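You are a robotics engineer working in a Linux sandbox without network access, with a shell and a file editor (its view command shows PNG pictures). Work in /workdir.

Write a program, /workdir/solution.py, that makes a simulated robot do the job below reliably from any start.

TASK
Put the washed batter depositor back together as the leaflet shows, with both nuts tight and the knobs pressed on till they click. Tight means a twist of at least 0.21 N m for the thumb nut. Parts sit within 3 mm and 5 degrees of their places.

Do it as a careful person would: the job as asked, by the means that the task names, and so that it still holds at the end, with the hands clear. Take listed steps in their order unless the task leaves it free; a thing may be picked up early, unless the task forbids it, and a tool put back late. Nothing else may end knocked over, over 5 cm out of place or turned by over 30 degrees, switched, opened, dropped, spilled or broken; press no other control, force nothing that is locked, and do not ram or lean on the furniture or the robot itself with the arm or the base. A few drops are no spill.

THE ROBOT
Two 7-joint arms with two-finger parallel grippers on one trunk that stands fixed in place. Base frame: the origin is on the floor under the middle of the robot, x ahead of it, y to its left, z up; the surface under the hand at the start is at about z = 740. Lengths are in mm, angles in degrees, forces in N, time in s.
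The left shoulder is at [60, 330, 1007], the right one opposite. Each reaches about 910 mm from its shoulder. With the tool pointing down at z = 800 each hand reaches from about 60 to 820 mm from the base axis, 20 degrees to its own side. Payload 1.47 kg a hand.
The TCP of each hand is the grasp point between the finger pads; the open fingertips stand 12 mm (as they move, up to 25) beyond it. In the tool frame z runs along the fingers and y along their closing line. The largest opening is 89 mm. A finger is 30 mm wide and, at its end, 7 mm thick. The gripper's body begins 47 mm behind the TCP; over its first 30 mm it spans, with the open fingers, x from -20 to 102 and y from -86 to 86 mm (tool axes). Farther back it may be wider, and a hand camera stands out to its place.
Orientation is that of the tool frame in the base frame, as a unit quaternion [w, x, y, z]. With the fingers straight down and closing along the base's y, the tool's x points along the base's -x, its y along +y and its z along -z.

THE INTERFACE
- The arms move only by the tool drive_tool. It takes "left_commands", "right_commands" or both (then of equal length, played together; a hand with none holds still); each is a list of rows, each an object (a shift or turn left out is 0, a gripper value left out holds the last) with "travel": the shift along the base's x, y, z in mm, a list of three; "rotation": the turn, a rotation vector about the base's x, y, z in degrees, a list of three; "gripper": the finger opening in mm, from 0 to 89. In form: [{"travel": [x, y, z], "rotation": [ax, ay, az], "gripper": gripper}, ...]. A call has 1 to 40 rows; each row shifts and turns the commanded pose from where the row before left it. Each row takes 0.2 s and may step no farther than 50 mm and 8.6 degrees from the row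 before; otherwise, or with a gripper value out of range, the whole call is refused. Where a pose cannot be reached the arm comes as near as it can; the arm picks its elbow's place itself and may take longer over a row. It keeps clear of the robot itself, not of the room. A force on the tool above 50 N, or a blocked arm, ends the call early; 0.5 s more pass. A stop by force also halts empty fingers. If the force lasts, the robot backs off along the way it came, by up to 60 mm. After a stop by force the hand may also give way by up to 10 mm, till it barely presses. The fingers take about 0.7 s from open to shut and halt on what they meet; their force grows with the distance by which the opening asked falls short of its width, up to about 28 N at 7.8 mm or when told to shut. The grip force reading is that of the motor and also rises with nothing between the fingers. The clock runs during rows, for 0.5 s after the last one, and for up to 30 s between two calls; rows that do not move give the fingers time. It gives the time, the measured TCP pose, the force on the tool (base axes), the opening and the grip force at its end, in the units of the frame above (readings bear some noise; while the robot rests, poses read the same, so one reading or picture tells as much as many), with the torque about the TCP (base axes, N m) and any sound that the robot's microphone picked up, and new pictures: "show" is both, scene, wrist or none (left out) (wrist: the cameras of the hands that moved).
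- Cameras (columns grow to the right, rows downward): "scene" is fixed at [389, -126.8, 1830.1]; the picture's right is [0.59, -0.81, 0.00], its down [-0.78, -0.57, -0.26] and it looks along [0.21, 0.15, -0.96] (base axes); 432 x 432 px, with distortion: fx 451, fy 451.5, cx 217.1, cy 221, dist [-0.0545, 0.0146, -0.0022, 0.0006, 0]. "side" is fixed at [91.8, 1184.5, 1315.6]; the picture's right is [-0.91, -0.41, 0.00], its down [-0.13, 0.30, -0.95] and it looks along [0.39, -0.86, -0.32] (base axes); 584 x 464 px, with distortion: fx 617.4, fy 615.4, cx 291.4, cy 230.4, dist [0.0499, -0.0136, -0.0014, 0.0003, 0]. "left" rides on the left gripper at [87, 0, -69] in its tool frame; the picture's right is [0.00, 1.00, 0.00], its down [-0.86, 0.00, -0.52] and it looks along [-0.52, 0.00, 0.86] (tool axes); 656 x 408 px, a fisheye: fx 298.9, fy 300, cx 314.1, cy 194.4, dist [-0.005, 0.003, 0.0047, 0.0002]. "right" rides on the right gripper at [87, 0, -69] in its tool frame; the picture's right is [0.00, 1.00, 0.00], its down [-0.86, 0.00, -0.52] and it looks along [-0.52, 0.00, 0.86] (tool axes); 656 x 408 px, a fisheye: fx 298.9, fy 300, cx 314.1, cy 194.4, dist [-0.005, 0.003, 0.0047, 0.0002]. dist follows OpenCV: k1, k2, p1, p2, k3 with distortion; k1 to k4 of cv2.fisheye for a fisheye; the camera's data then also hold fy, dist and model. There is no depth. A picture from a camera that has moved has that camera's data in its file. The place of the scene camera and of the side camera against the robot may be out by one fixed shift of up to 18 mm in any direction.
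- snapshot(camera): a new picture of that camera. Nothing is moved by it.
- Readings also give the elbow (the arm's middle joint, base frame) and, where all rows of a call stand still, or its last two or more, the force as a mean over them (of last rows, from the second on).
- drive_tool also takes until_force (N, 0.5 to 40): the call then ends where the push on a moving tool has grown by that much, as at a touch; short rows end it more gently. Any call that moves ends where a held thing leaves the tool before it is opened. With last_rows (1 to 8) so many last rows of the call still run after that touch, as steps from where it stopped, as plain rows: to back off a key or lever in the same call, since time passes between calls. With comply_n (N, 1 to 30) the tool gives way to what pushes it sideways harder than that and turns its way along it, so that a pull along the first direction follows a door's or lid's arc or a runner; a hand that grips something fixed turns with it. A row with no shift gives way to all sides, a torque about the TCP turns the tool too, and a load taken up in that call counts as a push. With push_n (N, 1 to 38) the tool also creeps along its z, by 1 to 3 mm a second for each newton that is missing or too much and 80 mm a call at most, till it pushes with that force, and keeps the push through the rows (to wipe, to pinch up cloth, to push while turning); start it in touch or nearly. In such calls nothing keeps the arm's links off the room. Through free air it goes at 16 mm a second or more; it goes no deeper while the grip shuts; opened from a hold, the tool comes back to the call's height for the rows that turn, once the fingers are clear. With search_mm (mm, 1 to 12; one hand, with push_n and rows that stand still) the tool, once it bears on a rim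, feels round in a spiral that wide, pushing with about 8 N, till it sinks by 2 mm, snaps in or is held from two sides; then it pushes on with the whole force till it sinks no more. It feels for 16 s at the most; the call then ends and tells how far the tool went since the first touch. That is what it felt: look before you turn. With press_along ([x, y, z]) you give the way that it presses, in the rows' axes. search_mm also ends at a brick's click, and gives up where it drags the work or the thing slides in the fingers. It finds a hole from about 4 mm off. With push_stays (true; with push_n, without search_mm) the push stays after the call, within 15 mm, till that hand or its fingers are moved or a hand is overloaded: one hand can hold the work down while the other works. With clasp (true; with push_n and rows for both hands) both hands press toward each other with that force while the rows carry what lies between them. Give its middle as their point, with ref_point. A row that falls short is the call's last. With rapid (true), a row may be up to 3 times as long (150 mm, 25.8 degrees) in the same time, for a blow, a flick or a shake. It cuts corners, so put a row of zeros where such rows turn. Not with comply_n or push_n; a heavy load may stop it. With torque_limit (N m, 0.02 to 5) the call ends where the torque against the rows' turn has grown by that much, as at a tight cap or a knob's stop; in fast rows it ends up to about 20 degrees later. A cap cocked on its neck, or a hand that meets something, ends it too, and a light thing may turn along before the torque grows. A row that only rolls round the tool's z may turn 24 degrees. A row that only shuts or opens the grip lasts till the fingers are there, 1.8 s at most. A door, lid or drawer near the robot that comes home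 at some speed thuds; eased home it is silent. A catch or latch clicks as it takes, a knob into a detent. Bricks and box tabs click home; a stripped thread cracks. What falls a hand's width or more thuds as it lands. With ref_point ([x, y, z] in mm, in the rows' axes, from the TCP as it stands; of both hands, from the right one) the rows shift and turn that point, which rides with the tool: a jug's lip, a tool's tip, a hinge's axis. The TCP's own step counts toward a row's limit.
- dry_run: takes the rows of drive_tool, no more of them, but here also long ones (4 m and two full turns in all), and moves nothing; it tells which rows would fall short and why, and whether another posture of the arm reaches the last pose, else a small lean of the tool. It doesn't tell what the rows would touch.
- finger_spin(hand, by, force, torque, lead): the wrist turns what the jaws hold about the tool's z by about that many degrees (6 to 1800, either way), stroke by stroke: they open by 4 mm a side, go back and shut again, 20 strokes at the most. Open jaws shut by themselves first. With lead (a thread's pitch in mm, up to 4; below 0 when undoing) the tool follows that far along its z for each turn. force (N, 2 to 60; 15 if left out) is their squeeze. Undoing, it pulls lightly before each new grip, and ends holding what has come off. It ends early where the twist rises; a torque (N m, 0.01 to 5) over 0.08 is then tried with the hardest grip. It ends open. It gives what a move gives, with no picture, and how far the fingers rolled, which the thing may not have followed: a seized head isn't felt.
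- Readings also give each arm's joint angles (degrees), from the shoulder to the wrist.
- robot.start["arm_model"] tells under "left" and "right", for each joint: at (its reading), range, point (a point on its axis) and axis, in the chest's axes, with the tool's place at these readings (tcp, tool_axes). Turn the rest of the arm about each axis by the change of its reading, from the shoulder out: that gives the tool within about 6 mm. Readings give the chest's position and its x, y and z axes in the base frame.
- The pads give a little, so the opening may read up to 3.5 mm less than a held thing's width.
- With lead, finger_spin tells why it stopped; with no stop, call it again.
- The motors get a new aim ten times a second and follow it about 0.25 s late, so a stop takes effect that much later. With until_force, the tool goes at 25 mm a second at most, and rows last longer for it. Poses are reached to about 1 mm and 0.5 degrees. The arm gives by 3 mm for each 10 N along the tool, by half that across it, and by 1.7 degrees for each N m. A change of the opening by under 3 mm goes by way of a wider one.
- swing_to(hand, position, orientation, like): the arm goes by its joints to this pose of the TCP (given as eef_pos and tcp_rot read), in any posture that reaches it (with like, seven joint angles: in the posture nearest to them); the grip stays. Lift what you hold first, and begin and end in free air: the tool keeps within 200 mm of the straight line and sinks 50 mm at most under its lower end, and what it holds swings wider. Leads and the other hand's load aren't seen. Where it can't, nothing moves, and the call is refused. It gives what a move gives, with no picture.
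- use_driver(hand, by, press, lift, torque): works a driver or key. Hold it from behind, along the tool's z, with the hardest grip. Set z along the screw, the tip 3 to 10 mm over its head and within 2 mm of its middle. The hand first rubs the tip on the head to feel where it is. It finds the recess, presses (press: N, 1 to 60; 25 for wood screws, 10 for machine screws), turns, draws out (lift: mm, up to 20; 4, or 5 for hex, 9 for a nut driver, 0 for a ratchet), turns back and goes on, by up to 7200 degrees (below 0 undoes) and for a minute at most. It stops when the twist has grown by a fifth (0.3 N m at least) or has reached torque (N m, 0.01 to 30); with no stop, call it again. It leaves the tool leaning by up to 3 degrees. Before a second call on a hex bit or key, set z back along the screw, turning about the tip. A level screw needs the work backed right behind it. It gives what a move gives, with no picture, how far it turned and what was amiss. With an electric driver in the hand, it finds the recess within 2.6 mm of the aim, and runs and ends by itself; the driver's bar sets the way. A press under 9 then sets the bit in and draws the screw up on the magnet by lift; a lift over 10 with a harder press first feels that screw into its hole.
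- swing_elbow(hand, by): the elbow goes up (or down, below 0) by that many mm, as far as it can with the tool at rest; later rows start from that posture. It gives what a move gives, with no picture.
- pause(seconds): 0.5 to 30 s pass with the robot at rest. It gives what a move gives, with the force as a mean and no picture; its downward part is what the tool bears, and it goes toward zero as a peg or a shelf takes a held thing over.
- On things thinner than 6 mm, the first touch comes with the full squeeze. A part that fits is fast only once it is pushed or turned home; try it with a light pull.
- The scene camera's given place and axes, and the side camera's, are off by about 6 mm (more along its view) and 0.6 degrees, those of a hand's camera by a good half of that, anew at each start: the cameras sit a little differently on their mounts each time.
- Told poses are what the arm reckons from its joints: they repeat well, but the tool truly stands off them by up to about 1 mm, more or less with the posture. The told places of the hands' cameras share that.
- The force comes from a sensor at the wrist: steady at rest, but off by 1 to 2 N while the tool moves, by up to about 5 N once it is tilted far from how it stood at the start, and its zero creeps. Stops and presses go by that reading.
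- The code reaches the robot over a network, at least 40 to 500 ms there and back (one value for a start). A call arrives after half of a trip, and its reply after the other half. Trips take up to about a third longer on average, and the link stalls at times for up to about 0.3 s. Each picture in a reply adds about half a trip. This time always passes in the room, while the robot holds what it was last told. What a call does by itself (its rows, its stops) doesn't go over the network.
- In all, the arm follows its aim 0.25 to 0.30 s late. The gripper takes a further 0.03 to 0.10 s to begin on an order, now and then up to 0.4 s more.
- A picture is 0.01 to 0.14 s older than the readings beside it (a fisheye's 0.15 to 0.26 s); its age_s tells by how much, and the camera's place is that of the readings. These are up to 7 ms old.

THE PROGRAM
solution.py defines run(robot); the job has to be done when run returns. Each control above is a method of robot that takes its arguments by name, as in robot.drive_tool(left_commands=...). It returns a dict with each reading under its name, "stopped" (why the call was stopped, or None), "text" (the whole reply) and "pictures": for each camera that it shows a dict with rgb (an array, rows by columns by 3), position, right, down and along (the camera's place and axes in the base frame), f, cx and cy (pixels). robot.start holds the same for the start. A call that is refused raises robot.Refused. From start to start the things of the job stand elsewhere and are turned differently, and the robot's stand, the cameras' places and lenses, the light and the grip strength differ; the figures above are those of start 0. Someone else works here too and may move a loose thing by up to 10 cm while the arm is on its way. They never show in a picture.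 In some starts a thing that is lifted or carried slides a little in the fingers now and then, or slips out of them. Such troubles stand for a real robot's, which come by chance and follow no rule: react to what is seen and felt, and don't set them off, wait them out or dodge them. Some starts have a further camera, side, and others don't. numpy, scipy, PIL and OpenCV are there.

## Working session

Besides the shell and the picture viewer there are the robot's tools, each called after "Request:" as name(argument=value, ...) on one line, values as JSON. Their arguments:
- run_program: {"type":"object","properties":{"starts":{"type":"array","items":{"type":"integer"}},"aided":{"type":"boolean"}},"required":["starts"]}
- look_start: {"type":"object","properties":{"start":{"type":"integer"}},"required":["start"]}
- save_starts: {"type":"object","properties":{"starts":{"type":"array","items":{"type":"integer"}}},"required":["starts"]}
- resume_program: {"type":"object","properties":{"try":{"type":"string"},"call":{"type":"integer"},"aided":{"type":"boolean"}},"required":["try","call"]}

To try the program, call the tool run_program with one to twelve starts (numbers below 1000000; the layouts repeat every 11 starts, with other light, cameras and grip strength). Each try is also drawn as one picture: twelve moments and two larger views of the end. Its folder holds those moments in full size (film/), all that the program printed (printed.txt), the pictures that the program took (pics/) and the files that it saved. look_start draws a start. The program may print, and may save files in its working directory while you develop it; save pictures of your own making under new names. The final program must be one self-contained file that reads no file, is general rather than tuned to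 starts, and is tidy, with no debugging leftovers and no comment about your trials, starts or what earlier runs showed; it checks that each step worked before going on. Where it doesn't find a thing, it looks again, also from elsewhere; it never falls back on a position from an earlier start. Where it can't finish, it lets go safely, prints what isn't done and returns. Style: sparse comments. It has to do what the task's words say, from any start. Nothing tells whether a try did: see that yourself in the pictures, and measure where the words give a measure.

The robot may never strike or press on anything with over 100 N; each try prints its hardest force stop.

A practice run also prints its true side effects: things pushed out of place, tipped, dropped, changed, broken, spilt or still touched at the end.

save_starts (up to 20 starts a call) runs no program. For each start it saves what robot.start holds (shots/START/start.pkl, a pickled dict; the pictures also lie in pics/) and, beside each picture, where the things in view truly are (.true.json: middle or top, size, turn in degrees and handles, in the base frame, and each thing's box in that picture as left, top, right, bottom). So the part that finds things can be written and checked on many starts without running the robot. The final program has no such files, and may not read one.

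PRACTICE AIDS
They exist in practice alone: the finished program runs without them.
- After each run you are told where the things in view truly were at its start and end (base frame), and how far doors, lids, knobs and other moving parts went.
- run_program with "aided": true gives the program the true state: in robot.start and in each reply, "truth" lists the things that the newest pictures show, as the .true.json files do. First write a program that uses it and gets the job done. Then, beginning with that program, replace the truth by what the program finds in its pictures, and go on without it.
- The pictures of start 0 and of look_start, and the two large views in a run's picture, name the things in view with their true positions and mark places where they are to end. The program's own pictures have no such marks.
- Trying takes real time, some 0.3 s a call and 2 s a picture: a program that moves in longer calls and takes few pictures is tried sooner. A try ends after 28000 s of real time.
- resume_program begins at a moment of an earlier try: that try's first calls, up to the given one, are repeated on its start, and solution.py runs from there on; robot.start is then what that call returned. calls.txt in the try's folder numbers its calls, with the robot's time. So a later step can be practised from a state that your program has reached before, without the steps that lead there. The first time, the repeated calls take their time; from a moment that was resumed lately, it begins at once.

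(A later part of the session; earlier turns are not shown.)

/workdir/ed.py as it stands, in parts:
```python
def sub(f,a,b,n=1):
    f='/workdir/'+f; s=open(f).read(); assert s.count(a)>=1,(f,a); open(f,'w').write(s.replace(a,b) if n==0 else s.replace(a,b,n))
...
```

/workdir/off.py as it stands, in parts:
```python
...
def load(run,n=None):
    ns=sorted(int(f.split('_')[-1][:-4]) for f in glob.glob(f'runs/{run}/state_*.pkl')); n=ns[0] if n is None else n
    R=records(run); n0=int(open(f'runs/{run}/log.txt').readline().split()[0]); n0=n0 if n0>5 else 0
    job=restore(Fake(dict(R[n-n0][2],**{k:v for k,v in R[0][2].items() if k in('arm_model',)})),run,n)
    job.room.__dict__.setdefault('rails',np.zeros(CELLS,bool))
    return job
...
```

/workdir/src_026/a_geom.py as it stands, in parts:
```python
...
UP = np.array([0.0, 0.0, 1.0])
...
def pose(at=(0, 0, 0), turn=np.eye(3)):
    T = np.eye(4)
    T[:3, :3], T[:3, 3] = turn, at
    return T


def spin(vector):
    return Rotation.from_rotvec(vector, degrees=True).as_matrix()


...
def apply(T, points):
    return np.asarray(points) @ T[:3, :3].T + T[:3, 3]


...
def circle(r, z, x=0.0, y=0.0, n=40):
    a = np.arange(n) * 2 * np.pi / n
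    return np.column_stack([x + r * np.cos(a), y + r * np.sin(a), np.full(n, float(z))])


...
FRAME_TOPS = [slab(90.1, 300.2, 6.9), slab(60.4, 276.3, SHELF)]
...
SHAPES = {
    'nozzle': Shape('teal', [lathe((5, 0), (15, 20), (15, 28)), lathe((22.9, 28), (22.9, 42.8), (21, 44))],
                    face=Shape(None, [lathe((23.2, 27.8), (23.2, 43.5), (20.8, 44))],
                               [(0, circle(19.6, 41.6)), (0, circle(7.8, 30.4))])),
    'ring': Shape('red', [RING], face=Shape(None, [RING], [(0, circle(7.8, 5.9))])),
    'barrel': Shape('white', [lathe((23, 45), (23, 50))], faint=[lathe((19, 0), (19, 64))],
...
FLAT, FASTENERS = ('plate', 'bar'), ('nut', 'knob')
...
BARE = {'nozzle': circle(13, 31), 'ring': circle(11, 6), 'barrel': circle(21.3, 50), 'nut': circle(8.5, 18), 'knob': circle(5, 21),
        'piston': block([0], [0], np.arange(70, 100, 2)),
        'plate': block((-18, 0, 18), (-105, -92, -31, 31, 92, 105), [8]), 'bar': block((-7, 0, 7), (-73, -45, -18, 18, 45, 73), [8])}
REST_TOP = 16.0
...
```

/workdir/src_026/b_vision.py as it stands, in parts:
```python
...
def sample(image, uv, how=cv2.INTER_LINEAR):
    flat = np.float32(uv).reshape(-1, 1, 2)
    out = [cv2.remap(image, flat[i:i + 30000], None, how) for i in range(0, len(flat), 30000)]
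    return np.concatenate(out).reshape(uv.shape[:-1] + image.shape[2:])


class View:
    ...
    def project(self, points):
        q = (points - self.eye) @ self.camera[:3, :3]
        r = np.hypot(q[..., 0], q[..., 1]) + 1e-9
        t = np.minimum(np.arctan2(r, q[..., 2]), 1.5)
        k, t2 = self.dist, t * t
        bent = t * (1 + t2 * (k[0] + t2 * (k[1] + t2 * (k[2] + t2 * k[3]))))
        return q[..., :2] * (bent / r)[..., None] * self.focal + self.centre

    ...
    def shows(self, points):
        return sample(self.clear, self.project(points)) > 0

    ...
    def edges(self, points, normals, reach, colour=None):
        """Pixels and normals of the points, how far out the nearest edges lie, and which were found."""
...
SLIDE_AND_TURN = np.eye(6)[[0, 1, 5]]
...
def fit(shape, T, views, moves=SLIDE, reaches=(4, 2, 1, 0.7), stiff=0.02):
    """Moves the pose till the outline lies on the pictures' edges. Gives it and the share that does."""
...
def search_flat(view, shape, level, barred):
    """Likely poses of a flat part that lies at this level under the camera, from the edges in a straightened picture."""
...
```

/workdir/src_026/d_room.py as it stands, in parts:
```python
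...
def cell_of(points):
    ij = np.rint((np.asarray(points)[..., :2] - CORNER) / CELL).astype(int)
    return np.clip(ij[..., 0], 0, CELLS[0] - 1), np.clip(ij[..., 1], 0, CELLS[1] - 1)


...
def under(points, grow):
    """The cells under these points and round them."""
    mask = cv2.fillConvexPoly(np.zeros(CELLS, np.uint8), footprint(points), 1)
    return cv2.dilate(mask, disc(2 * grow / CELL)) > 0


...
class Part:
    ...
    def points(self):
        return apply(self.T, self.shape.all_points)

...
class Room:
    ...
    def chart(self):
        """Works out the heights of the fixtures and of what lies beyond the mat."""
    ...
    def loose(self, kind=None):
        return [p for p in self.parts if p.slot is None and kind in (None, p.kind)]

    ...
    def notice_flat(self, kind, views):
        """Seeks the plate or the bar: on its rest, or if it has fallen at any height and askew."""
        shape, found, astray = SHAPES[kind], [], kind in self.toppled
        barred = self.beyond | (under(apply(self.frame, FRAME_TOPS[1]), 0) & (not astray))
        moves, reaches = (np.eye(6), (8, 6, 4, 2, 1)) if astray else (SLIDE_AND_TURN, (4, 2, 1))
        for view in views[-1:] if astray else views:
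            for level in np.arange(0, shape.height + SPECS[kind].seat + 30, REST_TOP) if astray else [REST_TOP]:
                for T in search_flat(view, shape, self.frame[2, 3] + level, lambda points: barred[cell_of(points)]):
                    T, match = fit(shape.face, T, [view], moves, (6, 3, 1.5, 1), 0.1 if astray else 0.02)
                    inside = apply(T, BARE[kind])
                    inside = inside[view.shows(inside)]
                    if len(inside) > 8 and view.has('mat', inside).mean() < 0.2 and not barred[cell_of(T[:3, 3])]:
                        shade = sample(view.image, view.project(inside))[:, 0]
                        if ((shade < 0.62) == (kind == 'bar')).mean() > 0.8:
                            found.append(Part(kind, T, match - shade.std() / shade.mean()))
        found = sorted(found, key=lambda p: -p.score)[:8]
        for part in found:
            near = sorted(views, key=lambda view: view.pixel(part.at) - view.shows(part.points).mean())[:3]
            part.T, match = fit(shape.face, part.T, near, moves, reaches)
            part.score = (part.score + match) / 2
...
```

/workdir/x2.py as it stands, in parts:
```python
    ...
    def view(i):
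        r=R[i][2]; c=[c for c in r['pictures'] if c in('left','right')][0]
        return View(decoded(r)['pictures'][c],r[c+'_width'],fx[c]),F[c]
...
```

```bash
cd /workdir && cat w3.py; cat P.py; cat src/b_vision.py
```

```text
from off import *
for s in map(int,sys.argv[2:]):
    job=load(glob.glob(f'runs/0[12][80]_start{s}')[-1][5:]); t=time.time(); room=job.room
    room.parts=[]; room.rails[:]=0; room.chart()
    if sys.argv[1]=='all': room.toppled=set(SPECS)
    room.notice(job.views); t1=time.time()-t
    r=compare(job,s%11) if s<11 else ' '.join(f'{k}:'+','.join(f'{p.score:.2f}'+'L'*int(p.fallen) for p in room.loose(k)) for k in SPECS if k not in FLAT)
    print(s,round(t1),len(room.toppled),'; '.join(x for x in r.split('; ') if 'plate' not in x and 'bar ' not in x),flush=True)
# P.py run call... : raw pictures (and class maps with -c) of these calls
from off import *
run=glob.glob('runs/'+sys.argv[1]+'*')[-1][5:] if not glob.glob('runs/'+sys.argv[1]) else sys.argv[1]
R=records(run); n0=int(open(f'runs/{run}/log.txt').readline().split()[0]); n0=n0 if n0>5 else 0
ims=[]
for n in [int(a) for a in sys.argv[2:] if a[0]!='-']:
    r=decoded(R[n-n0][2])
    for c in r['pictures']:
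        if c in('left','right'):
            im=r['pictures'][c]['rgb'][...,::-1].copy(); cv2.putText(im,f'{n} {c}',(5,20),0,.6,(0,255,255),2); ims.append(im)
            if '-c' in sys.argv: ims.append(classes(View(r['pictures'][c],r[c+'_width'])))
if len(ims)%2: ims.append(ims[0]*0)
cv2.imwrite('v/p.png',np.vstack([np.hstack(ims[i:i+2]) for i in range(0,len(ims),2)]))


# ---------------------------------------------------------------- seeing

def ramp(value, low, high):
    return np.clip((value - low) / (high - low), 0, 1)


def sample(image, uv, how=cv2.INTER_LINEAR):
    flat = np.float32(uv).reshape(-1, 1, 2)
    out = [cv2.remap(image, flat[i:i + 30000], None, how) for i in range(0, len(flat), 30000)]
    return np.concatenate(out).reshape(uv.shape[:-1] + image.shape[2:])


class View:
    """One picture of a hand's camera, with its colours sorted."""

    def __init__(self, picture, width, fix=np.eye(4)):
        u, _, vt = np.linalg.svd(np.column_stack([picture[k] for k in ('right', 'down', 'along')]))
        self.told = pose(picture['position'], u @ vt)
        self.tool = self.told @ np.linalg.inv(CAMERA_MOUNT)
        self.focal = np.array([picture['f'], picture.get('fy', picture['f'])])
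        self.centre = np.array([picture['cx'], picture['cy']])
        self.dist, self.width, self.plain = picture['dist'], width, None
        self.mount(fix)
        self.sort_colours(picture['rgb'])
        self.mask_hand()

    def mount(self, fix):
        self.camera = self.told @ fix
        self.eye = self.camera[:3, 3]

    def project(self, points):
        q = (points - self.eye) @ self.camera[:3, :3]
        r = np.hypot(q[..., 0], q[..., 1]) + 1e-9
        t = np.minimum(np.arctan2(r, q[..., 2]), 1.5)
        k, t2 = self.dist, t * t
        bent = t * (1 + t2 * (k[0] + t2 * (k[1] + t2 * (k[2] + t2 * k[3]))))
        return q[..., :2] * (bent / r)[..., None] * self.focal + self.centre

    def rays(self):
        """The directions, near enough, in which every second pixel looks."""
        q = (np.dstack(np.indices(self.clear.shape)[::-1, ::2, ::2]) + 0.5 - self.centre) / self.focal
        t = np.linalg.norm(q, axis=2, keepdims=True)
        return np.dstack([unit(q) * np.sin(t), np.cos(t)]) @ self.camera[:3, :3].T

    def pixel(self, point):
        """The size in mm of a pixel at this point."""
        return np.linalg.norm(point - self.eye) / self.focal[0]

    def sort_colours(self, rgb):
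        image = cv2.GaussianBlur(np.float32(rgb), (0, 0), 0.7)
        few = image[::4, ::4].reshape(-1, 3)
        blue = few[(few[:, 2] > 1.25 * few[:, 0]) & (few[:, 2] > 1.08 * few[:, 1]) & (few[:, 2] > 25)]
        mat = np.median(blue, 0) if len(blue) > 200 else np.array([80.0, 105.0, 135.0])
        self.image = np.float32(image / mat * [0.6, 0.78, 1.0])
        r, g, b = np.moveaxis(self.image + 0.02, 2, 0)
        red = ramp(1 - g / r, 0.3, 0.5) * ramp(1 - b / r, 0.2, 0.4) * ramp(r, 0.2, 0.3)
        yellow = ramp(1 - b / g, 0.3, 0.5) * ramp(r / g, 0.9, 1.05) * (1 - red) * ramp(r, 0.15, 0.25)
        teal = ramp(1 - r / g, 0.3, 0.48) * ramp(g / b, 0.78, 0.88) * ramp(g, 0.08, 0.13)
        grey = ramp(r / b, 0.7, 0.9) * (1 - red) * (1 - yellow)
        maps = dict(red=red, yellow=yellow, teal=teal, white=grey * ramp(r, 0.55, 0.9), metal=grey * ramp(r, 0.5, 0.75),
                    dark=ramp(r, 0.5, 0.3) * ramp(r / b, 0.65, 0.85) * (1 - red),
                    mat=ramp(r / b, 0.86, 0.76) * ramp(g / b, 0.95, 0.88) * (1 - teal) * ramp(b, 0.2, 0.3))
        self.maps = {name: np.uint8(share * 255) for name, share in maps.items()}

    def mask_hand(self):
        rows, cols = np.indices(self.image.shape[:2])
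        clear = np.uint8(np.hypot(cols - self.centre[0], rows - self.centre[1]) < 1.04 * self.focal[0])
        clear[:3], clear[-3:] = 0, 0
        fingers, body = gripper_boxes(self.width)
        for box in fingers + body[:1]:
            outline = cv2.convexHull(np.int32(self.project(apply(self.tool, skin(box, 12)))))
            cv2.fillConvexPoly(clear, outline, 0)
        self.clear = cv2.erode(clear, np.ones((5, 5), np.uint8))

    def shows(self, points):
        return sample(self.clear, self.project(points)) > 0

    def has(self, colour, points):
        uv = self.project(points)
        return sample(self.maps[colour], uv) / 255 * sample(self.clear, uv)

    def edges(self, points, normals, reach, colour=None):
        """Pixels and normals of the points, how far out the nearest edges lie, and which were found."""
        uv = self.project(points)
        along = unit(self.project(points + 0.1 * np.cross(normals, unit(points - self.eye))) - uv)
        n = np.column_stack([along[:, 1], -along[:, 0]])
        n *= np.sign(((self.project(points + 0.1 * normals) - uv) * n).sum(1))[:, None]
        s = np.arange(-np.ceil(reach) - 2, np.ceil(reach) + 2.1, 0.5)
        at = (uv[:, None, None] + s[:, None, None] * n[:, None, None]
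              + np.arange(-1, 2)[:, None] * along[:, None, None])
        profile = sample(self.image, at, cv2.INTER_CUBIC).mean(2)
        change = np.linalg.norm(profile[:, 5:-3] - profile[:, 3:-5], axis=2)
        if colour:
            share = sample(self.maps[colour], at).mean(2) / 255
            change = np.sqrt(change) * np.maximum(share[:, 1:-7] - share[:, 7:-1], 0)
        peak = np.ones(change.shape, bool)
        peak[:, 1:] &= change[:, 1:] >= change[:, :-1]
        peak[:, :-1] &= change[:, :-1] >= change[:, 1:]
        k = np.argmax(change * peak * np.exp(-0.5 * (s[4:-4] / reach) ** 2), axis=1)
        each = np.arange(len(k))
        window = profile[each[:, None], k[:, None] + np.arange(9)]
        step = window[:, 0] - window[:, -1]
        mix = ((window - window[:, -1:]) * step[:, None]).sum(2) / ((step ** 2).sum(1)[:, None] + 1e-9)
        off = s[k] + 0.5 * (np.clip(mix, 0, 1).sum(1) - 0.5)
        found = (change[each, k] > (0.08 if colour else 0.04)) & (np.linalg.norm(step, axis=1) > 0.08)
        return uv, n, off, found


SLIDE = np.eye(6)[:2]
SLIDE_AND_TURN = np.eye(6)[[0, 1, 5]]
FREE = np.eye(6)[:5]


def fit(shape, T, views, moves=SLIDE, reaches=(4, 2, 1, 0.7), stiff=0.02):
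    """Moves the pose till the outline lies on the pictures' edges. Gives it and the share that does."""
    total, match = np.zeros(len(moves)), 0.0
    for reach in reaches:
        middle = apply(T, shape.middle)
        rows, offs, seen = [], [], 0
        for view in views:
            points, normals = shape.outline(T, view.eye, 90 + int(shape.radius))
            shown = view.shows(points)
            seen += max(shown.sum(), 0.5 * len(points))
            if shown.sum() < 8:
                continue
            points, normals, size = points[shown], normals[shown], view.pixel(middle)
            uv, n, off, found = view.edges(points, normals, max(1.5, reach / size), shape.colour)
            speed = moves[:, None, :3] + np.cross(np.radians(moves[:, None, 3:]), points - middle)
            slope = ((view.project(points + 0.05 * speed) - uv) * n).sum(2).T / 0.05
            scale = max(0.6, reach / size / 3)
            rows.append(slope[found] / scale)
            offs.append(off[found] / scale)
        if not rows:
            return T, 0.0
        A, off, x = np.vstack(rows), np.concatenate(offs), np.zeros(len(moves))
        for _ in range(5):
            # blur makes a coloured thing look a little smaller
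            b = off - (np.clip(np.median(off - A @ x), -1.7, 0) if shape.colour and len(off) else 0)
            w = 1 / (1 + (b - A @ x) ** 2)
            x = np.linalg.solve((A.T * w) @ A + np.eye(len(x)) * stiff, (A.T * w) @ b - stiff * total)
        total += x
        twist = x @ moves
        T = pose(middle + twist[:3], spin(twist[3:])) @ pose(-middle) @ T
        match = (abs(b - A @ x) < 1.3).sum() / seen
    return T, match


def search(view, shape, rest, zone, least=0.4):
    """Places where the shape, lying as in the pose rest, shows in its colour: (score, pose), best first."""
    hits, tile = [], 60.0
    ticks = np.arange(-tile / 2, tile / 2, 2.5 if shape.radius < 50 else 4.0)
    grid = block(ticks, ticks, [0.0])
    probes = apply(rest, shape.middle + 0.8 * (shape.points[::7] - shape.middle))
    tiles = block(np.arange(zone[0], zone[1], tile) + tile / 2, np.arange(zone[2], zone[3], tile) + tile / 2, [0.0])
    coarse = block(ticks[1::4], ticks[1::4], [0.0])
    worth = view.has(shape.colour, tiles[:, None, None] + coarse[:, None] + probes).mean(2).max(1) > 0.25
    for centre in tiles[worth]:
        size = view.pixel(centre + rest[:3, 3])
        if size > 0.09 * shape.radius + 0.7:
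            continue
        points, normals = shape.outline(pose(centre) @ rest, view.eye, 36 + int(shape.radius / 3))
        margin = max(1.8 + shape.radius / 60, 1.4 * size)
        inner, outer = points - margin * normals, points + margin * normals
        near = grid[view.has(shape.colour, grid[:, None] + inner[::5]).mean(1) > 0.75 * least]
        if len(near):
            weight = np.exp(8 * (normals @ normals.T - 1)).sum(1) ** -0.7
            shown = view.shows(near[:, None] + inner) & view.shows(near[:, None] + outer)
            edge = view.has(shape.colour, near[:, None] + inner) * (1 - view.has(shape.colour, near[:, None] + outer))
            score = (edge * shown) @ weight / np.maximum(shown @ weight, 0.7 * weight.sum())
            hits += [(s, centre + p) for s, p in zip(score, near) if s > least]
    best = []
    for s, p in sorted(hits, key=lambda hit: -hit[0]):
        if all(np.linalg.norm(p - q) > 15 for _, q in best):
            best.append((s, p))
    return [(s, pose(p) @ rest) for s, p in best]


def search_flat(view, shape, level, barred):
    """Likely poses of a flat part that lies at this level under the camera, from the edges in a straightened picture."""
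    ticks = np.arange(-330, 330, 2.0)
    plane = block(ticks, ticks, [0.0]).reshape(len(ticks), -1, 3) + [*view.eye[:2], level + shape.height]
    uv = view.project(plane)
    top = cv2.GaussianBlur(sample(view.image, uv), (0, 0), 0.8)
    usable = cv2.erode(sample(view.clear, uv) * ~barred(plane), np.ones((5, 5), np.uint8))
    gx, gy = np.gradient(top, axis=(0, 1))
    slopes = [np.linalg.norm(gx * np.cos(a) + gy * np.sin(a), axis=2) for a in np.arange(12) * np.pi / 12]
    edges = [np.pad(cv2.dilate(np.uint16(40 * ramp(slopes[k] - 2 * slopes[k - 6], 0.004, 0.025)) * usable, np.ones((2, 2))), 80)
             for k in range(12)]
    hits = []
    for yaw in range(0, 180, 3):
        T = pose(turn=spin(UP * yaw))
        points, normals = shape.face.outline(T, UP * 1e4, 70)
        ways = np.rint(np.arctan2(normals[:, 1], normals[:, 0]) * 12 / np.pi).astype(int) % 12
        score = sum(edges[k][i:i + len(ticks), j:j + len(ticks)] for (i, j), k in zip(np.rint(points[:, :2] / 2).astype(int) + 80, ways))
        k = np.unravel_index(score.argmax(), score.shape)
        hits.append((score[k] / 40 / len(points), pose(plane[k] - UP * shape.height) @ T))
    best = []
    for score, T in sorted(hits, key=lambda hit: -hit[0]):
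        if score > 0.3 and all(np.linalg.norm((T - other)[:3, 3]) > 12 for other in best):
            best.append(T)
    return best[:4]


def mount_fix(x):
    return pose(x[:3], spin(x[3:6]))


def camera_shift(finger_views):
    """A first guess of the camera's place on the hand, from where the dark fingers show."""
    shifts = block(np.arange(-7.5, 7.6, 0.75), np.arange(-7.5, 7.6, 0.75), np.arange(-18, 18.1, 1.0))
    score = np.zeros(len(shifts))
    for view in finger_views:
        view.mount(np.eye(4))
        points, normals = finger_edges(view.width)
        points, normals = apply(view.tool, points[::2]), normals[::2] @ view.tool[:3, :3].T
        moved = points - (shifts @ view.told[:3, :3].T)[:, None]
        inner, outer = (sample(view.maps['mat'], view.project(moved + d * normals)) / 255 for d in (-0.8, 0.8))
        score += (outer * (1 - inner)).sum(1)
    return shifts[np.argmax(score)]


def calibrate(frame, frame_views, finger_views):
    """How the camera sits on the hand and where the frame stands for this arm, and the share of edges that agree."""
    def placed(x):
        return pose(frame[:3, 3] + x[7:10], spin(UP * x[10]) @ frame[:3, :3])

    def sightings(x, reach, finger_reach):
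        found = []
        for view in finger_views:
            view.mount(mount_fix(x))
            points, normals = finger_edges(view.width)
            points, normals = apply(view.tool, points), normals @ view.tool[:3, :3].T
            uv, n, off, ok = view.edges(points, normals, finger_reach)
            found.append((view, None, points[ok], (uv + off[:, None] * n)[ok], n[ok]))
        for i, view in enumerate(frame_views if reach else ()):
            view.mount(mount_fix(x))
            T = pose(x[11 + 3 * i:14 + 3 * i]) @ placed(x)
            points, normals = FRAME_EDGES.outline(T, view.eye, 420)
            uv, n, off, ok = view.edges(points, normals, reach)
            local = apply(np.linalg.inv(T), points)
            ok &= view.shows(points) & (np.hypot(local[:, 0], abs(local[:, 1]) - STUD) > 9)
            found.append((view, i, local[ok], (uv + off[:, None] * n)[ok], n[ok]))
        return found

    def errors(x, found):
        out, fix, T = [], mount_fix(x), placed(x)
        for view, i, points, uv, n in found:
            view.mount(fix)
            points = points if i is None else apply(T, points) + x[11 + 3 * i:14 + 3 * i]
            out.append(((view.project(points) - uv) * n).sum(1) + (x[6] if i is None else 0))
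        return np.concatenate(out)

    x = np.zeros(11 + 3 * len(frame_views))
    x[:3] = camera_shift(finger_views)
    for reach, finger_reach in ((0, 4), (10, 4), (6, 4), (4, 3), (3, 3), (2, 2), (2, 2)):
        found, soft = sightings(x, reach, finger_reach), max(0.4, (reach or finger_reach) / 5)
        prior = np.r_[[0.02] * 3, [0.2 if reach else 100] * 3, 2, 0.01, 0.01, 5, 0.01, [3] * (len(x) - 11)]

        e, step = errors(x, found), np.zeros(len(x))
        A = np.column_stack([(errors(x + d, found) - e) / 0.01 for d in np.eye(len(x)) * 0.01])
        for _ in range(12):
            w = 1 / (1 + ((e + A @ step) / soft) ** 2)
            step = -np.linalg.solve((A.T * w) @ A + np.diag(prior ** 2), (A.T * w) @ e + prior ** 2 * x)
        x = x + step
    agree = np.mean(abs(errors(x, found)) < 0.7)
    for view in frame_views + finger_views:
        view.mount(mount_fix(x))
        view.mask_hand()
    return mount_fix(x), placed(x), agree
```

```bash
cd /workdir && cat > w32.py <<'E'
from off import *
job=load('026_start91'); room=job.room; room.toppled.discard('bar')
room.parts=[p for p in room.parts if p.kind!='bar']
shape=SHAPES['bar']; T=pose((654.97,-462.44,room.frame[2,3]+REST_TOP),spin(UP*96.9))
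print(room.sides, room.beyond[cell_of(apply(T,shape.all_points))].mean())
ims=[]
for i,v in enumerate(job.views):
    sh=v.shows(apply(T,shape.all_points)).mean()
    if sh>0.3:
        T2,m=fit(shape.face,T,[v],SLIDE_AND_TURN,(6,3,1.5,1),0.02)
        barred = room.beyond | under(apply(room.frame, FRAME_TOPS[1]), 0)
        hits=search_flat(v,shape,room.frame[2,3]+REST_TOP,lambda p: barred[cell_of(p)])
        print(i,v.eye.round(),round(sh,2),T2[:3,3].round(1),round(m,2),[h[:2,3].round() for h in hits])
        im=np.uint8(np.clip(v.image*130,0,255))[...,::-1].copy()
        for u in v.project(apply(T,shape.all_points)): cv2.circle(im,tuple(int(a) for a in u),0,(0,0,255))
        ims.append(im)
m=np.uint8(np.clip(room.ground*2,0,255)); m=cv2.cvtColor(m,cv2.COLOR_GRAY2BGR); m[room.beyond]=(0,0,120)
for i,j in zip(*cell_of(apply(T,shape.all_points))): m[i,j]=(0,255,0)
ims.append(cv2.resize(m,(656,408)))
if len(ims)%2: ims.append(ims[0]*0)
cv2.imwrite('v/p.png',np.vstack([np.hstack(ims[i:i+2]) for i in range(0,len(ims),2)][-3:]))
E
python3 w32.py
```

```text
[-732.  478.] 0.0
0 [ 235. -220. 1212.] 0.88 [ 654.1 -460.8  756.5] 0.95 [array([ 411., -106.]), array([457.,   2.]), array([417., -60.]), array([537.,  60.])]
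1 [ 351.  164. 1137.] 1.0 [ 653.3 -459.   756.5] 0.63 [array([597., 464.]), array([605., 126.]), array([435., -92.]), array([627., -44.])]
2 [ 471. -137. 1066.] 1.0 [ 654.5 -461.2  756.5] 1.0 [array([671.,  69.]), array([611.,  65.]), array([623.,  61.]), array([657.,  53.])]
3 [ 561.  -96. 1066.] 1.0 [ 654.5 -462.   756.5] 0.99 [array([ 841., -228.]), array([ 621., -354.]), array([ 651., -350.]), array([ 837., -190.])]
4 [ 671. -139. 1083.] 0.38 [ 654.7 -466.3  756.5] 0.13 [array([629.,  63.]), array([699.,  61.]), array([667.,  45.]), array([625.,  51.])]
5 [ 702. -131. 1068.] 1.0 [ 654.3 -462.8  756.5] 0.98 [array([736.,  59.]), array([684.,  63.]), array([ 684., -353.]), array([744.,  69.])]
8 [ 737. -472. 1078.] 1.0 [ 653.9 -462.1  756.5] 0.67 [array([ 939., -552.]), array([ 937., -538.]), array([ 935., -522.]), array([ 929., -568.])]
9 [ 570. -256.  997.] 0.5 [ 654.6 -461.6  756.5] 0.99 [array([388.,   4.]), array([398., -12.]), array([ 568., -140.]), array([ 430., -108.])]
12 [ 668.  -20. 1076.] 0.5 [ 654.5 -461.1  756.5] 0.65 [array([630.,  62.]), array([696.,  60.]), array([828., -18.]), array([748.,  62.])]
13 [ 699.  -31. 1061.] 1.0 [ 654.1 -462.3  756.5] 0.95 [array([629.,  63.]), array([701.,  59.]), array([ 839., -143.]), array([627.,  49.])]
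14 [ 639.   71. 1012.] 1.0 [ 654.3 -461.6  756.5] 0.62 [array([657.,  41.]), array([735.,  49.]), array([ 839., -181.]), array([371., -61.])]
15 [ 813.  -22. 1071.] 0.88 [ 654.5 -462.2  756.5] 0.96 [array([689.,  62.]), array([659.,   4.]), array([859., 218.]), array([863., 198.])]
```

View /workdir/v/p.png

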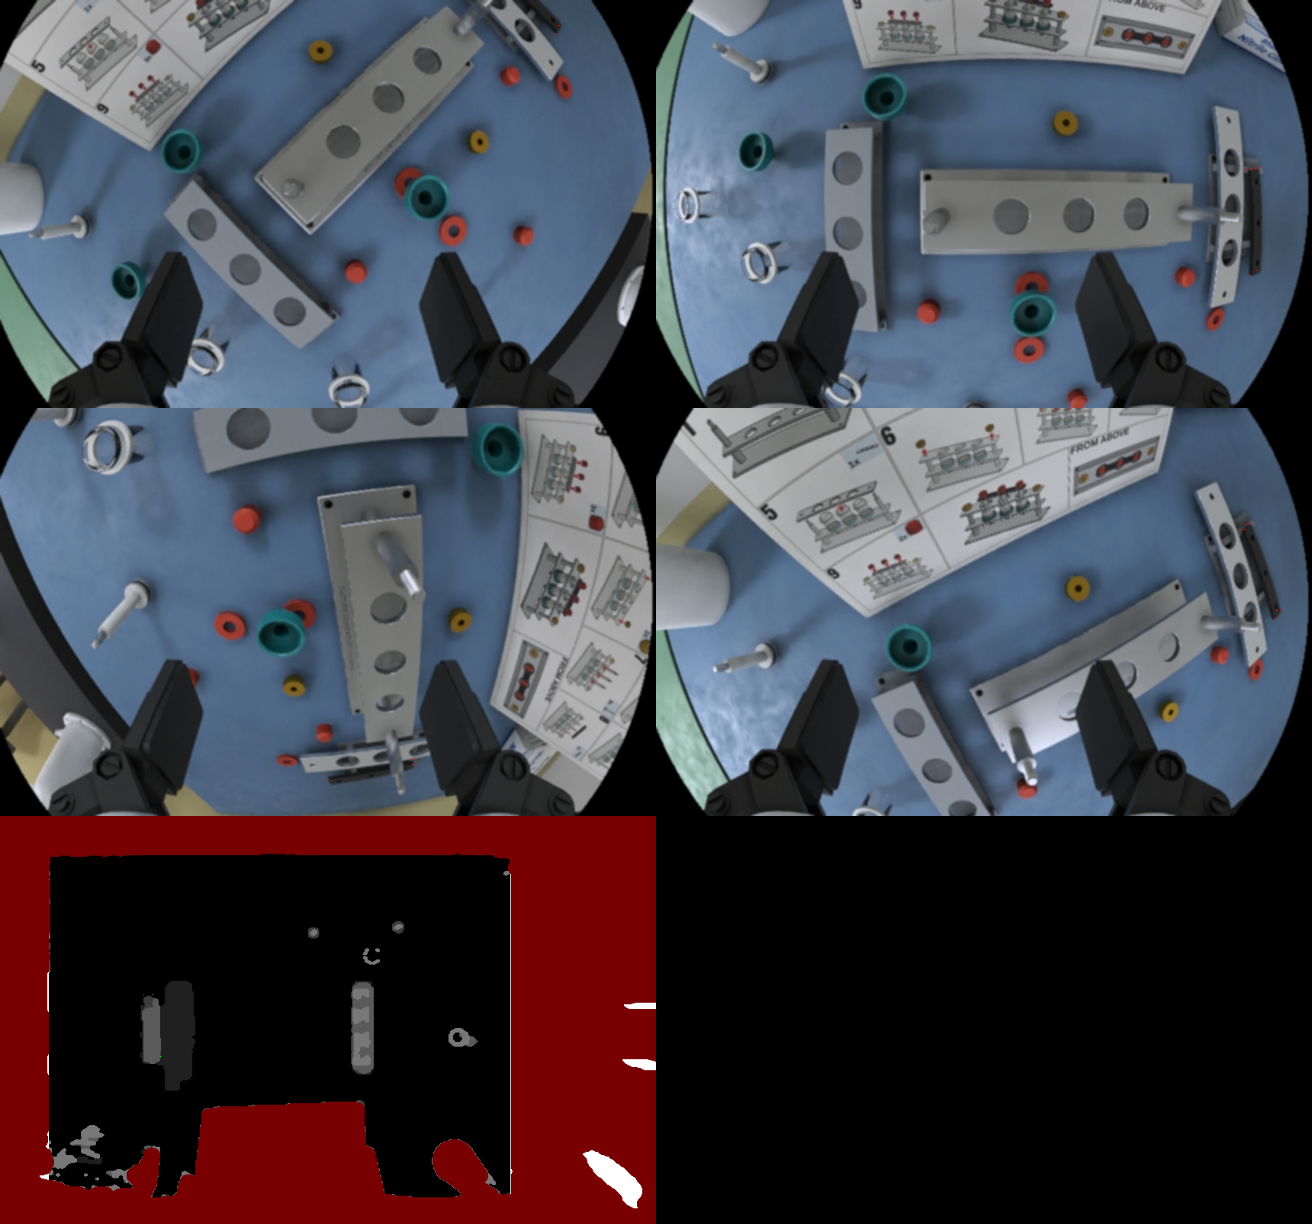

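```bash
cd /workdir && cat src/a_geom.py
```

```text
"""Puts the batter depositor together with two arms and their wrist cameras."""
from collections import namedtuple
from copy import copy

import cv2
import numpy as np
from scipy.optimize import linear_sum_assignment
from scipy.spatial.transform import Rotation

UP = np.array([0.0, 0.0, 1.0])
TABLE = 740.0
ZONE = (240.0, 960.0, -720.0, 780.0)


class Trouble(Exception):
    """A move, a grip or a check did not go as it should."""


# ---------------------------------------------------------------- geometry

def unit(v):
    return v / (np.linalg.norm(v, axis=-1, keepdims=True) + 1e-12)


def wrap(angle):
    return (angle + 180.0) % 360.0 - 180.0


def pose(at=(0, 0, 0), turn=np.eye(3)):
    T = np.eye(4)
    T[:3, :3], T[:3, 3] = turn, at
    return T


def spin(vector):
    return Rotation.from_rotvec(vector, degrees=True).as_matrix()


def turn_of(R):
    return Rotation.from_matrix(R).as_rotvec(degrees=True)


def apply(T, points):
    return np.asarray(points) @ T[:3, :3].T + T[:3, 3]


def raised(T, by):
    return pose(UP * by) @ T


def lean_of(T):
    return np.degrees(np.arccos(np.clip(T[2, 2], -1, 1)))


def yaw_of(T):
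    return np.degrees(np.arctan2(T[1, 0], T[0, 0]))


def tool_axes(psi, tilt):
    """Fingers down, the camera toward the bearing psi, the fingers leaning that way by tilt."""
    u = np.array([np.cos(np.radians(psi)), np.sin(np.radians(psi)), 0.0])
    c, s = np.cos(np.radians(tilt)), np.sin(np.radians(tilt))
    return np.column_stack([u * c + UP * s, [u[1], -u[0], 0.0], u * s - UP * c])


def tool_angles(T):
    return (np.degrees(np.arctan2(T[0, 1], -T[1, 1])), np.degrees(np.arctan2(T[2, 0], -T[2, 2])))


def circle(r, z, x=0.0, y=0.0, n=40):
    a = np.arange(n) * 2 * np.pi / n
    return np.column_stack([x + r * np.cos(a), y + r * np.sin(a), np.full(n, float(z))])


def lathe(*profile, y=0.0):
    return np.vstack([circle(r, z, 0.0, y) for r, z in profile])


def block(xs, ys, zs):
    return np.array([[x, y, z] for x in xs for y in ys for z in zs], float)


def slab(width, length, *zs):
    return block((-width / 2, width / 2), (-length / 2, length / 2), zs)


class Shape:
    """Convex solids that show, listed from the bottom up; round marks on top of and under them; solids that hardly show."""

    def __init__(self, colour, solids, marks=(), faint=(), face=None, under=()):
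        self.colour, self.solids, self.bulk, self.face = colour, solids, solids + list(faint), face or self
        self.marks = [(*mark, 1) for mark in marks] + [(*mark, -1) for mark in under]
        self.points, self.all_points = np.vstack(solids), np.vstack(self.bulk)
        self.middle = (self.points.min(0) + self.points.max(0)) / 2
        self.radius = np.hypot(*self.points[:, :2].T).max()
        self.height = self.all_points[:, 2].max()

    def resting(self, level, lean=0.0, bearing=0.0):
        """Its pose on a level surface, with its middle over the origin."""
        R = spin(UP * bearing) @ spin([0, lean, 0])
        return pose([*-(R @ self.middle)[:2], level - (self.all_points @ R[2]).min()], R)

    def outline(self, T, eye, count=70):
        """Points of the edges seen from the eye, with their outward normals."""
        eye = apply(np.linalg.inv(T), eye)
        w = unit(self.middle - eye)
        u = unit(np.cross(w, [0.6, 0.8, 0.01]))
        basis = np.column_stack([u, np.cross(w, u), w])

        def flat(points):
            q = (points - eye) @ basis
            return q[:, :2] / np.maximum(q[:, 2:], 1.0)

        def hull(points):
            return points[cv2.convexHull(np.float32(flat(points) * 100), returnPoints=False).ravel()]

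        loops = [hull(s) for s in self.solids]
        edges = [(i, loop, 1) for i, loop in enumerate(loops)]
        edges += [(i, hull(mark), -1) for i, mark, facing in self.marks if facing * unit(eye - mark.mean(0))[2] > 0.15]
        sides = [np.roll(loop, -1, 0) - loop for _, loop, _ in edges]
        lengths = [np.linalg.norm(s, axis=1) for s in sides]
        step = sum(n.sum() for n in lengths) / count
        points, normals = [], []
        for (i, loop, sign), side, length in zip(edges, sides, lengths):
            ends = np.cumsum(length)
            n = max(10, int(ends[-1] / step))
            s = (np.arange(n) + 0.5) * ends[-1] / n
            k = np.searchsorted(ends, s)
            p = loop[k] + side[k] * (1 - (ends[k] - s) / length[k])[:, None]
            normal = unit(np.cross(side[k], p - eye)) * sign
            probe, seen = flat(p + normal), np.ones(n, bool)
            for j, other in enumerate(loops):
                if (i - j) * w[2] > 0 or (j != i and self.colour and sign > 0):
                    a = flat(other)
                    d, q = np.roll(a, -1, 0) - a, probe[:, None] - a
                    seen &= (d[:, 0] * q[..., 1] - d[:, 1] * q[..., 0]).min(1) < 0
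            points.append(p[seen])
            normals.append(normal[seen])
        return apply(T, np.vstack(points)), np.vstack(normals) @ T[:3, :3].T


PITCH, STUD = 62.0, 122.0
SHELF, POST_TOP, STUD_TOP = 66.0, 125.0, 149.0
SLOTS = (-PITCH, 0.0, PITCH)
POSTS = [lathe((7.5, 6), (7.5, POST_TOP), y=y) for y in (-STUD, STUD)]
STUDS = [lathe((4, POST_TOP), (4, STUD_TOP), y=y) for y in (-STUD, STUD)]
FRAME_TOPS = [slab(90.1, 300.2, 6.9), slab(60.4, 276.3, SHELF)]
FRAME = Shape('metal', FRAME_TOPS)
FRAME_EDGES = Shape(None, FRAME_TOPS + POSTS + STUDS,
                    [(1, circle(15.4, SHELF, 0, y)) for y in SLOTS]
                    + [(0, circle(3.6, 8.5, x, y)) for x in (-36, 36) for y in (-142, 142)])
RING = lathe((17.8, 0), (18.4, 0.6), (18.4, 5.2), (17.6, 6))
KNOB = lathe((12, 0.4), (12, 17.3), (8, 21))
SHAFT = lathe((7.5, 16), (7.5, 85))
PLATE_HOLES = [(0, circle(19.65, 8, 0, y)) for y in SLOTS]
SHAPES = {
    'nozzle': Shape('teal', [lathe((5, 0), (15, 20), (15, 28)), lathe((22.9, 28), (22.9, 42.8), (21, 44))],
                    face=Shape(None, [lathe((23.2, 27.8), (23.2, 43.5), (20.8, 44))],
                               [(0, circle(19.6, 41.6)), (0, circle(7.8, 30.4))])),
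    'ring': Shape('red', [RING], face=Shape(None, [RING], [(0, circle(7.8, 5.9))])),
    'barrel': Shape('white', [lathe((23, 45), (23, 50))], faint=[lathe((19, 0), (19, 64))],
                    face=Shape(None, [lathe((23.2, 43.7), (23.2, 50))])),
    'plate': Shape('metal', [slab(54, 276, 8.0)], PLATE_HOLES, [slab(54, 276, 0.0)],
                   Shape(None, [slab(54, 276, 0.0, 8.0)], PLATE_HOLES + [(0, circle(4.6, 8, 0, y)) for y in (-STUD, STUD)])),
    'nut': Shape('yellow', [lathe((8, 0), (8, 6)), lathe((13.6, 6.5), (13.6, 18))],
                 face=Shape(None, [circle(13.6, 17.9)], [(0, circle(4, 17.9))])),
    'piston': Shape('white', [lathe((15.5, 13), (15.5, 16)), SHAFT], faint=[lathe((15.5, 0), (15.5, 13)), lathe((4, 85), (4, 105))],
                    face=Shape(None, [lathe((15.4, 13.8), (15.4, 16.3)), SHAFT, lathe((4, 85), (4, 104.3)), circle(2.8, 104.8)])),
    'bar': Shape('dark', [slab(24, 160, 0.0, 8.0)],
                 face=Shape(None, [slab(24, 160, 0.0, 8.0)], [(0, circle(4.5, 8, 0, y)) for y in SLOTS])),
    'knob': Shape('red', [KNOB], face=Shape(None, [KNOB])),
}

# the edges by which a part is known from any side
ALL_ROUND = {
    'barrel': Shape(None, [lathe((19, 0), (19, 43)), lathe((23.2, 43.7), (23.2, 50))]),
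    'nut': Shape(None, [lathe((8, 0), (8, 6)), lathe((13.7, 6.2), (13.7, 17.9))], [(1, circle(4, 17.9)), (1, circle(13.6, 17.9))],
                 under=[(0, circle(4, 0)), (0, circle(8, 0)), (1, circle(13.6, 6.2))]),
    'knob': Shape(None, [KNOB], [(0, circle(8, 21))], under=[(0, circle(4, 0)), (0, circle(12, 0))]),
}
IN_PLACE = {'ring': Shape(None, [circle(7.8, 5.9)]),
            'piston': Shape(None, [lathe((7.5, 66), (7.5, 85)), lathe((4, 85), (4, 104.3)), circle(2.8, 104.8)])}

# width, grip: the part's width and height where it is gripped; floor: what the fingers stay above; depth: most pad
# beyond the grip; tilt: most lean of the tool when fitting; seat: the part's height on the frame; entry: length of
# the fit; slots: its places along the frame; leans: how it may lie once it has fallen
Spec = namedtuple('Spec', 'width grip floor depth tilt seat entry slots leans')
SPECS = {
    'nozzle': Spec(46, 38.0, 28, 8, 62, 38.0, 28, SLOTS, (59, 180)),
    'ring': Spec(37, 4.5, 0, 3, 13, 69.0, 13, SLOTS, ()),
    'barrel': Spec(38, 58.0, 50, 7, 36, 75.0, 7, SLOTS, (85, 180)),
    'plate': Spec(54, 4.0, -9, 7, 36, 125.0, 24, (0.0,), ()),
    'nut': Spec(28, 12.0, 3, 7, 0, 133.0, 16, (-STUD, STUD), (49, 90, 180)),
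    'piston': Spec(15, 78.0, 65, 11, 42, 75.0, 64, SLOTS, (96,)),
    'bar': Spec(24, 4.0, -9, 7, 36, 160.0, 20, (0.0,), ()),
    'knob': Spec(24, 12.0, 1, 9, 36, 168.0, 12, SLOTS, (90, 180)),
}
FALLEN_GRIPS = {'nozzle': (46, 36.0), 'barrel': (46, 47.0), 'nut': (28, 12.0), 'piston': (15, 72.0), 'knob': (24, 10.0)}
# where along a lying part the fingers may catch hold of it, and how far past its axis they then reach
CATCHES = {'nozzle': ((30, 6),), 'barrel': ((32, 7), (14, 7), (50, 7)), 'nut': ((10, 6),), 'knob': ((10, 6),),
           'piston': ((8, -9), (8, 6), (50, 5), (85, 4))}
FLAT, FASTENERS = ('plate', 'bar'), ('nut', 'knob')
# points at which a part shows its own colour from above
BARE = {'nozzle': circle(13, 31), 'ring': circle(11, 6), 'barrel': circle(21.3, 50), 'nut': circle(8.5, 18), 'knob': circle(5, 21),
        'piston': block([0], [0], np.arange(70, 100, 2)),
        'plate': block((-18, 0, 18), (-105, -92, -31, 31, 92, 105), [8]), 'bar': block((-7, 0, 7), (-73, -45, -18, 18, 45, 73), [8])}
REST_TOP = 16.0


# ---------------------------------------------------------------- the gripper

CAMERA_MOUNT = pose((86.7, -0.1, -69.56), np.array([[0, -0.8558, -0.5173], [1, 0, 0], [0, -0.5173, 0.8558]]))


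def fingertip(width):
    """How far the fingertips stand beyond the TCP at this opening."""
    return np.sqrt(55.0 ** 2 - (35.465 - (88.8 - width) / 2) ** 2) - 30.0


def gripper_boxes(width):
    """The fingers' boxes and the body's boxes in the tool frame, as (x, y, z) ranges."""
    y, z = width / 2, fingertip(width)
    finger = [((-15.3, 15.3), (y, y + 7.5), (z - 38, z)),
              ((-9, 9), (y + 7, y + 14.5), (z - 38, z - 9)),
              ((-15, 15), (y, y + 22), (z - 50, z - 36)),
              ((-15, 15), (y + 8, min(y + 51, 87)), (-66, z - 47))]
    fingers = finger + [(xs, (-ys[1], -ys[0]), zs) for xs, ys, zs in finger]
    body = [((-24, 27), (-50, 50), (-100, -49)), ((-38, 38), (-52, 52), (-150, -100)), ((-61, -30), (-17, 17), (-122, -82)),
            ((72, 111), (-15, 15), (-96, -56)), ((30, 80), (-9, 9), (-130, -78)), ((-46, 46), (-54, 54), (-290, -150))]
    return fingers, body


def skin(box, step):
    """Points spread over the faces of a box."""
    ticks = [np.linspace(a, b, int(np.ceil((b - a) / step)) + 1) for a, b in box]
    points = np.stack(np.meshgrid(*ticks), -1).reshape(-1, 3)
    return points[(np.isclose(points, points.min(0)) | np.isclose(points, points.max(0))).any(1)]


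FINGER_LINES = [((-15.2, 0.4, -33), (-15.2, 0.4, -5), (0, -1, 0), 12),
                ((-11, 0.4, -0.7), (11, 0.4, -0.7), (0, -1, 0), 12),
                ((15.0, 3, -1.3), (15.0, 6, -1.3), (0, 0, 1), 4),
                ((15.45, 7.3, -2), (15.45, 7.3, -9), (0, 1, 0), 5),
                ((7.5, 14.3, -15), (7.5, 14.3, -27), (0, 1, 0), 7)]


def finger_edges(width):
    """The fingers' edges that the hand's own camera sees, with their outward normals."""
    tip = np.array([0, width / 2 - 0.004 * (88.8 - width), fingertip(width)])
    points, normals = [], []
    for mirror in (np.array([1, 1, 1.0]), np.array([1, -1, 1.0])):
        for a, b, out, n in FINGER_LINES:
            p = (np.linspace(a, b, n) + tip) * mirror
            normal = unit(np.cross(p[-1] - p[0], p - CAMERA_MOUNT[:3, 3]))
            points.append(p)
            normals.append(normal * np.sign(normal @ (out * mirror))[:, None])
    return np.vstack(points), np.vstack(normals)


def hold(kind, width, height, tilt, limits):
    """The tool's pose in a part's frame for a grip at this tilt, with as much pad on the part as the limits allow.

    Each limit is the tool's tilt over a surface and the grip's height above that surface."""
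    side, depth = np.meshgrid(np.arange(-14, 14.1, 0.5), np.arange(0.5, SPECS[kind].depth + 0.1, 0.5))
    worth = np.minimum(15.3 - abs(side), 10) * depth - 0.01 * abs(side)
    for angle, room in limits:
        t = np.radians(angle)
        worth *= 15.3 * abs(np.sin(t)) + side * np.sin(t) + depth * np.cos(t) < room - 1.49
    if not worth.any():
        return None
    R, k = tool_axes(90 if kind in FLAT else 0, tilt), worth.argmax()
    return pose(UP * height - R @ [side.flat[k], 0, fingertip(width) - depth.flat[k]], R)
```

```bash
cd /workdir && python3 - <<'E'
from ed import *
sub('src/b_vision.py','''def search_flat(view, shape, level, barred):
    """Likely poses of a flat part that lies at this level under the camera, from the edges in a straightened picture."""
    ticks = np.arange(-330, 330, 2.0)
''','''def shaded_like(kind, view, uv):
    """Which pixels have the shade of the pale plate or of the dark bar."""
    return (sample(view.maps['mat'], uv) < 128) & ((sample(view.image, uv)[..., 0] < 0.62) == (kind == 'bar'))


def search_flat(view, kind, level, barred):
    """Likely poses of a flat part that lies at this level under the camera, from the edges in a straightened picture."""
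    def total(maps, points):
        return sum(m[i:i + len(ticks), j:j + len(ticks)] for m, (i, j) in zip(maps, np.rint(points[:, :2] / 2).astype(int) + 80))

    shape, ticks = SHAPES[kind], np.arange(-330, 330, 2.0)
''')
sub('src/b_vision.py','''    hits = []
    for yaw in range(0, 180, 3):''','''    body, hits = np.pad(np.uint8(shaded_like(kind, view, uv) | (usable == 0)), 80), []
    for yaw in range(0, 180, 3):''')
sub('src/b_vision.py','''        score = sum(edges[k][i:i + len(ticks), j:j + len(ticks)] for (i, j), k in zip(np.rint(points[:, :2] / 2).astype(int) + 80, ways))
''','''        inside = apply(T, BARE[kind])
        score = total([edges[k] for k in ways], points) * (total([body] * len(inside), inside) > 0.6 * len(inside))
''')
sub('src/d_room.py',"search_flat(view, shape, self.frame","search_flat(view, kind, self.frame")
E
cat u1.py | head -30
cat > w33.py <<'E'
from off import *
import io,contextlib
for run in sys.argv[1:]:
    job=load(run); room=job.room; out=[]
    old={p.kind:p for p in room.parts if p.kind in FLAT}
    room.parts=[p for p in room.parts if p.kind not in FLAT]; room.toppled-=set(FLAT); room.rails[:]=0; room.chart()
    for k in FLAT:
        t=time.time()
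        with contextlib.redirect_stdout(io.StringIO()): room.notice_flat(k,job.views)
        p=(room.loose(k) or [None])[0]
        out.append(f'{k} MISSING' if p is None else f'{k} {p.score:.2f} d={np.linalg.norm(p.at-old[k].at) if k in old else -1:.1f} ({old[k].score:.2f}) {time.time()-t:.0f}s')
    print(run,*out,flush=True)
E
nproc; ls runs | grep "^02[0346]" | xargs -P 8 -n 5 python3 w33.py 2>&1 | sort | cut -c1-120
```

```text
from lib import *
import gzip
def state(run,n=None):
    fs=sorted(glob.glob(f'/workdir/runs/{run}/state_*.pkl'),key=lambda f:int(f.split('_')[-1][:-4]))
    return pickle.load(gzip.open(fs[0] if n is None else f'/workdir/runs/{run}/state_{n}.pkl'))
def fixes(run):
    a=state(run)[0]; return {d['side']:d['fix'] for d in a},{d['side']:d['frame'] for d in a}
def crop(v,at,r=90,s=3,gain=130,shapes=()):
    im=cv2.resize(bgr(v,gain),None,fx=s,fy=s,interpolation=cv2.INTER_CUBIC)
    for sh,T in shapes: draw(im,v,sh,T,s=s)
    c=np.int32(v.project(np.array(at,float))*s); im=cv2.copyMakeBorder(im,*[r*s]*4,cv2.BORDER_CONSTANT)
    c=np.clip(c,0,[im.shape[1]-2*r*s,im.shape[0]-2*r*s])
    return im[c[1]:c[1]+2*r*s,c[0]:c[0]+2*r*s]
if __name__=='__main__':
    run='009_start2'; fx,F=fixes(run); V={v.call:v for v in views(run,None,fx)}
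    print(sorted(V))
    N=SHAPES['nozzle'];R=SHAPES['ring']
    a=pose((662.52,471.45,740.04)); b=pose((781.87,89,740.04)); c=F['left']@pose((0,0,38)); r=pose((578.95,-42.26,740.04)); rs=F['left']@pose((0,0,69))
    ims=[crop(V[k],apply(T,sh.middle),70,3,130,[(sh,T)]) for k,sh,T in((52,N,a),(55,N,a),(80,N,b),(83,N,b),(77,N,c),(147,R,r),(150,R,r),(155,R,r),(170,R,rs))]
    mont(ims,3,'v/a.png')
2
020_start22 plate 1.88 d=0.0 (1.89) 26s bar 1.79 d=0.0 (1.79) 27s
020_start23 plate 1.79 d=0.0 (1.79) 28s bar 1.92 d=0.0 (1.91) 27s
020_start25 plate 1.88 d=0.0 (1.87) 27s bar 1.89 d=0.0 (1.73) 26s
020_start26 plate 1.83 d=0.0 (1.83) 23s bar 1.77 d=0.0 (1.77) 22s
020_start27 plate 1.84 d=0.0 (1.81) 27s bar 1.91 d=0.0 (1.92) 22s
020_start29 plate 1.89 d=0.0 (1.89) 26s bar 1.94 d=0.0 (1.95) 28s
020_start30 plate 1.80 d=0.0 (1.80) 30s bar 1.83 d=0.0 (1.83) 28s
020_start31 plate 1.88 d=0.0 (1.88) 28s bar 1.95 d=0.0 (1.95) 24s
023_start55 plate 1.74 d=0.0 (1.73) 25s bar 1.56 d=0.0 (1.57) 24s
023_start56 plate 1.77 d=0.0 (1.78) 26s bar 1.91 d=0.0 (1.91) 19s
023_start57 plate 1.75 d=0.0 (1.76) 26s bar 1.79 d=0.0 (1.78) 27s
023_start58 plate 1.84 d=0.0 (1.84) 29s bar 1.88 d=0.0 (1.71) 27s
023_start59 plate 1.81 d=0.0 (1.81) 28s bar 1.77 d=0.0 (1.76) 25s
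023_start60 plate 1.88 d=0.0 (1.88) 22s bar 1.92 d=0.0 (1.92) 21s
023_start62 plate 1.72 d=0.0 (1.72) 24s bar 1.91 d=0.0 (1.91) 24s
023_start63 plate 1.78 d=0.0 (1.78) 27s bar 1.90 d=0.0 (1.90) 27s
023_start64 plate 1.84 d=0.0 (1.84) 27s bar 1.93 d=0.0 (1.93) 27s
023_start65 plate 1.84 d=0.0 (1.84) 27s bar 1.92 d=0.0 (1.92) 26s
024_start66 plate 1.81 d=0.0 (1.81) 26s bar 1.69 d=0.0 (1.70) 21s
024_start67 plate 1.84 d=0.0 (1.84) 25s bar 1.93 d=0.0 (1.93) 23s
024_start68 plate 1.82 d=0.0 (1.83) 23s bar 1.91 d=0.0 (1.91) 24s
024_start69 plate 1.89 d=0.0 (1.90) 29s bar 1.79 d=0.0 (1.69) 27s
024_start70 plate 1.90 d=0.0 (1.90) 27s bar 1.90 d=0.0 (1.89) 26s
024_start71 plate 1.79 d=0.0 (1.79) 25s bar 1.90 d=0.0 (1.91) 23s
024_start72 plate 1.92 d=0.0 (1.92) 24s bar 1.88 d=0.0 (1.89) 25s
024_start73 plate 1.80 d=0.0 (1.80) 28s bar 1.83 d=0.0 (1.83) 26s
024_start74 plate 1.77 d=0.0 (1.78) 27s bar 1.84 d=0.0 (1.84) 27s
024_start78 plate 1.81 d=0.0 (1.81) 30s bar 1.92 d=0.0 (1.92) 27s
026_start90 plate 1.86 d=0.0 (1.86) 26s bar 1.87 d=0.0 (1.87) 24s
026_start91 plate 1.87 d=0.0 (1.86) 26s bar 1.90 d=523.9 (1.70) 20s
026_start92 plate 1.77 d=0.0 (1.76) 27s bar 1.77 d=0.0 (1.77) 27s
026_start93 plate 1.86 d=0.0 (1.86) 28s bar 1.90 d=0.0 (1.90) 28s
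026_start94 plate 1.83 d=0.0 (1.83) 28s bar 1.84 d=0.0 (1.84) 27s
026_start95 plate 1.86 d=0.0 (1.86) 24s bar 1.93 d=0.0 (1.94) 24s
026_start96 plate 1.86 d=0.0 (1.86) 26s bar 1.91 d=0.0 (1.90) 19s
026_start97 plate 1.84 d=0.0 (1.84) 27s bar 1.84 d=0.0 (1.84) 24s
026_start98 plate 1.89 d=0.0 (1.89) 29s bar 1.93 d=0.0 (1.93) 27s
026_start99 plate 1.81 d=0.0 (1.81) 29s bar 1.92 d=3.6 (1.94) 26s
```

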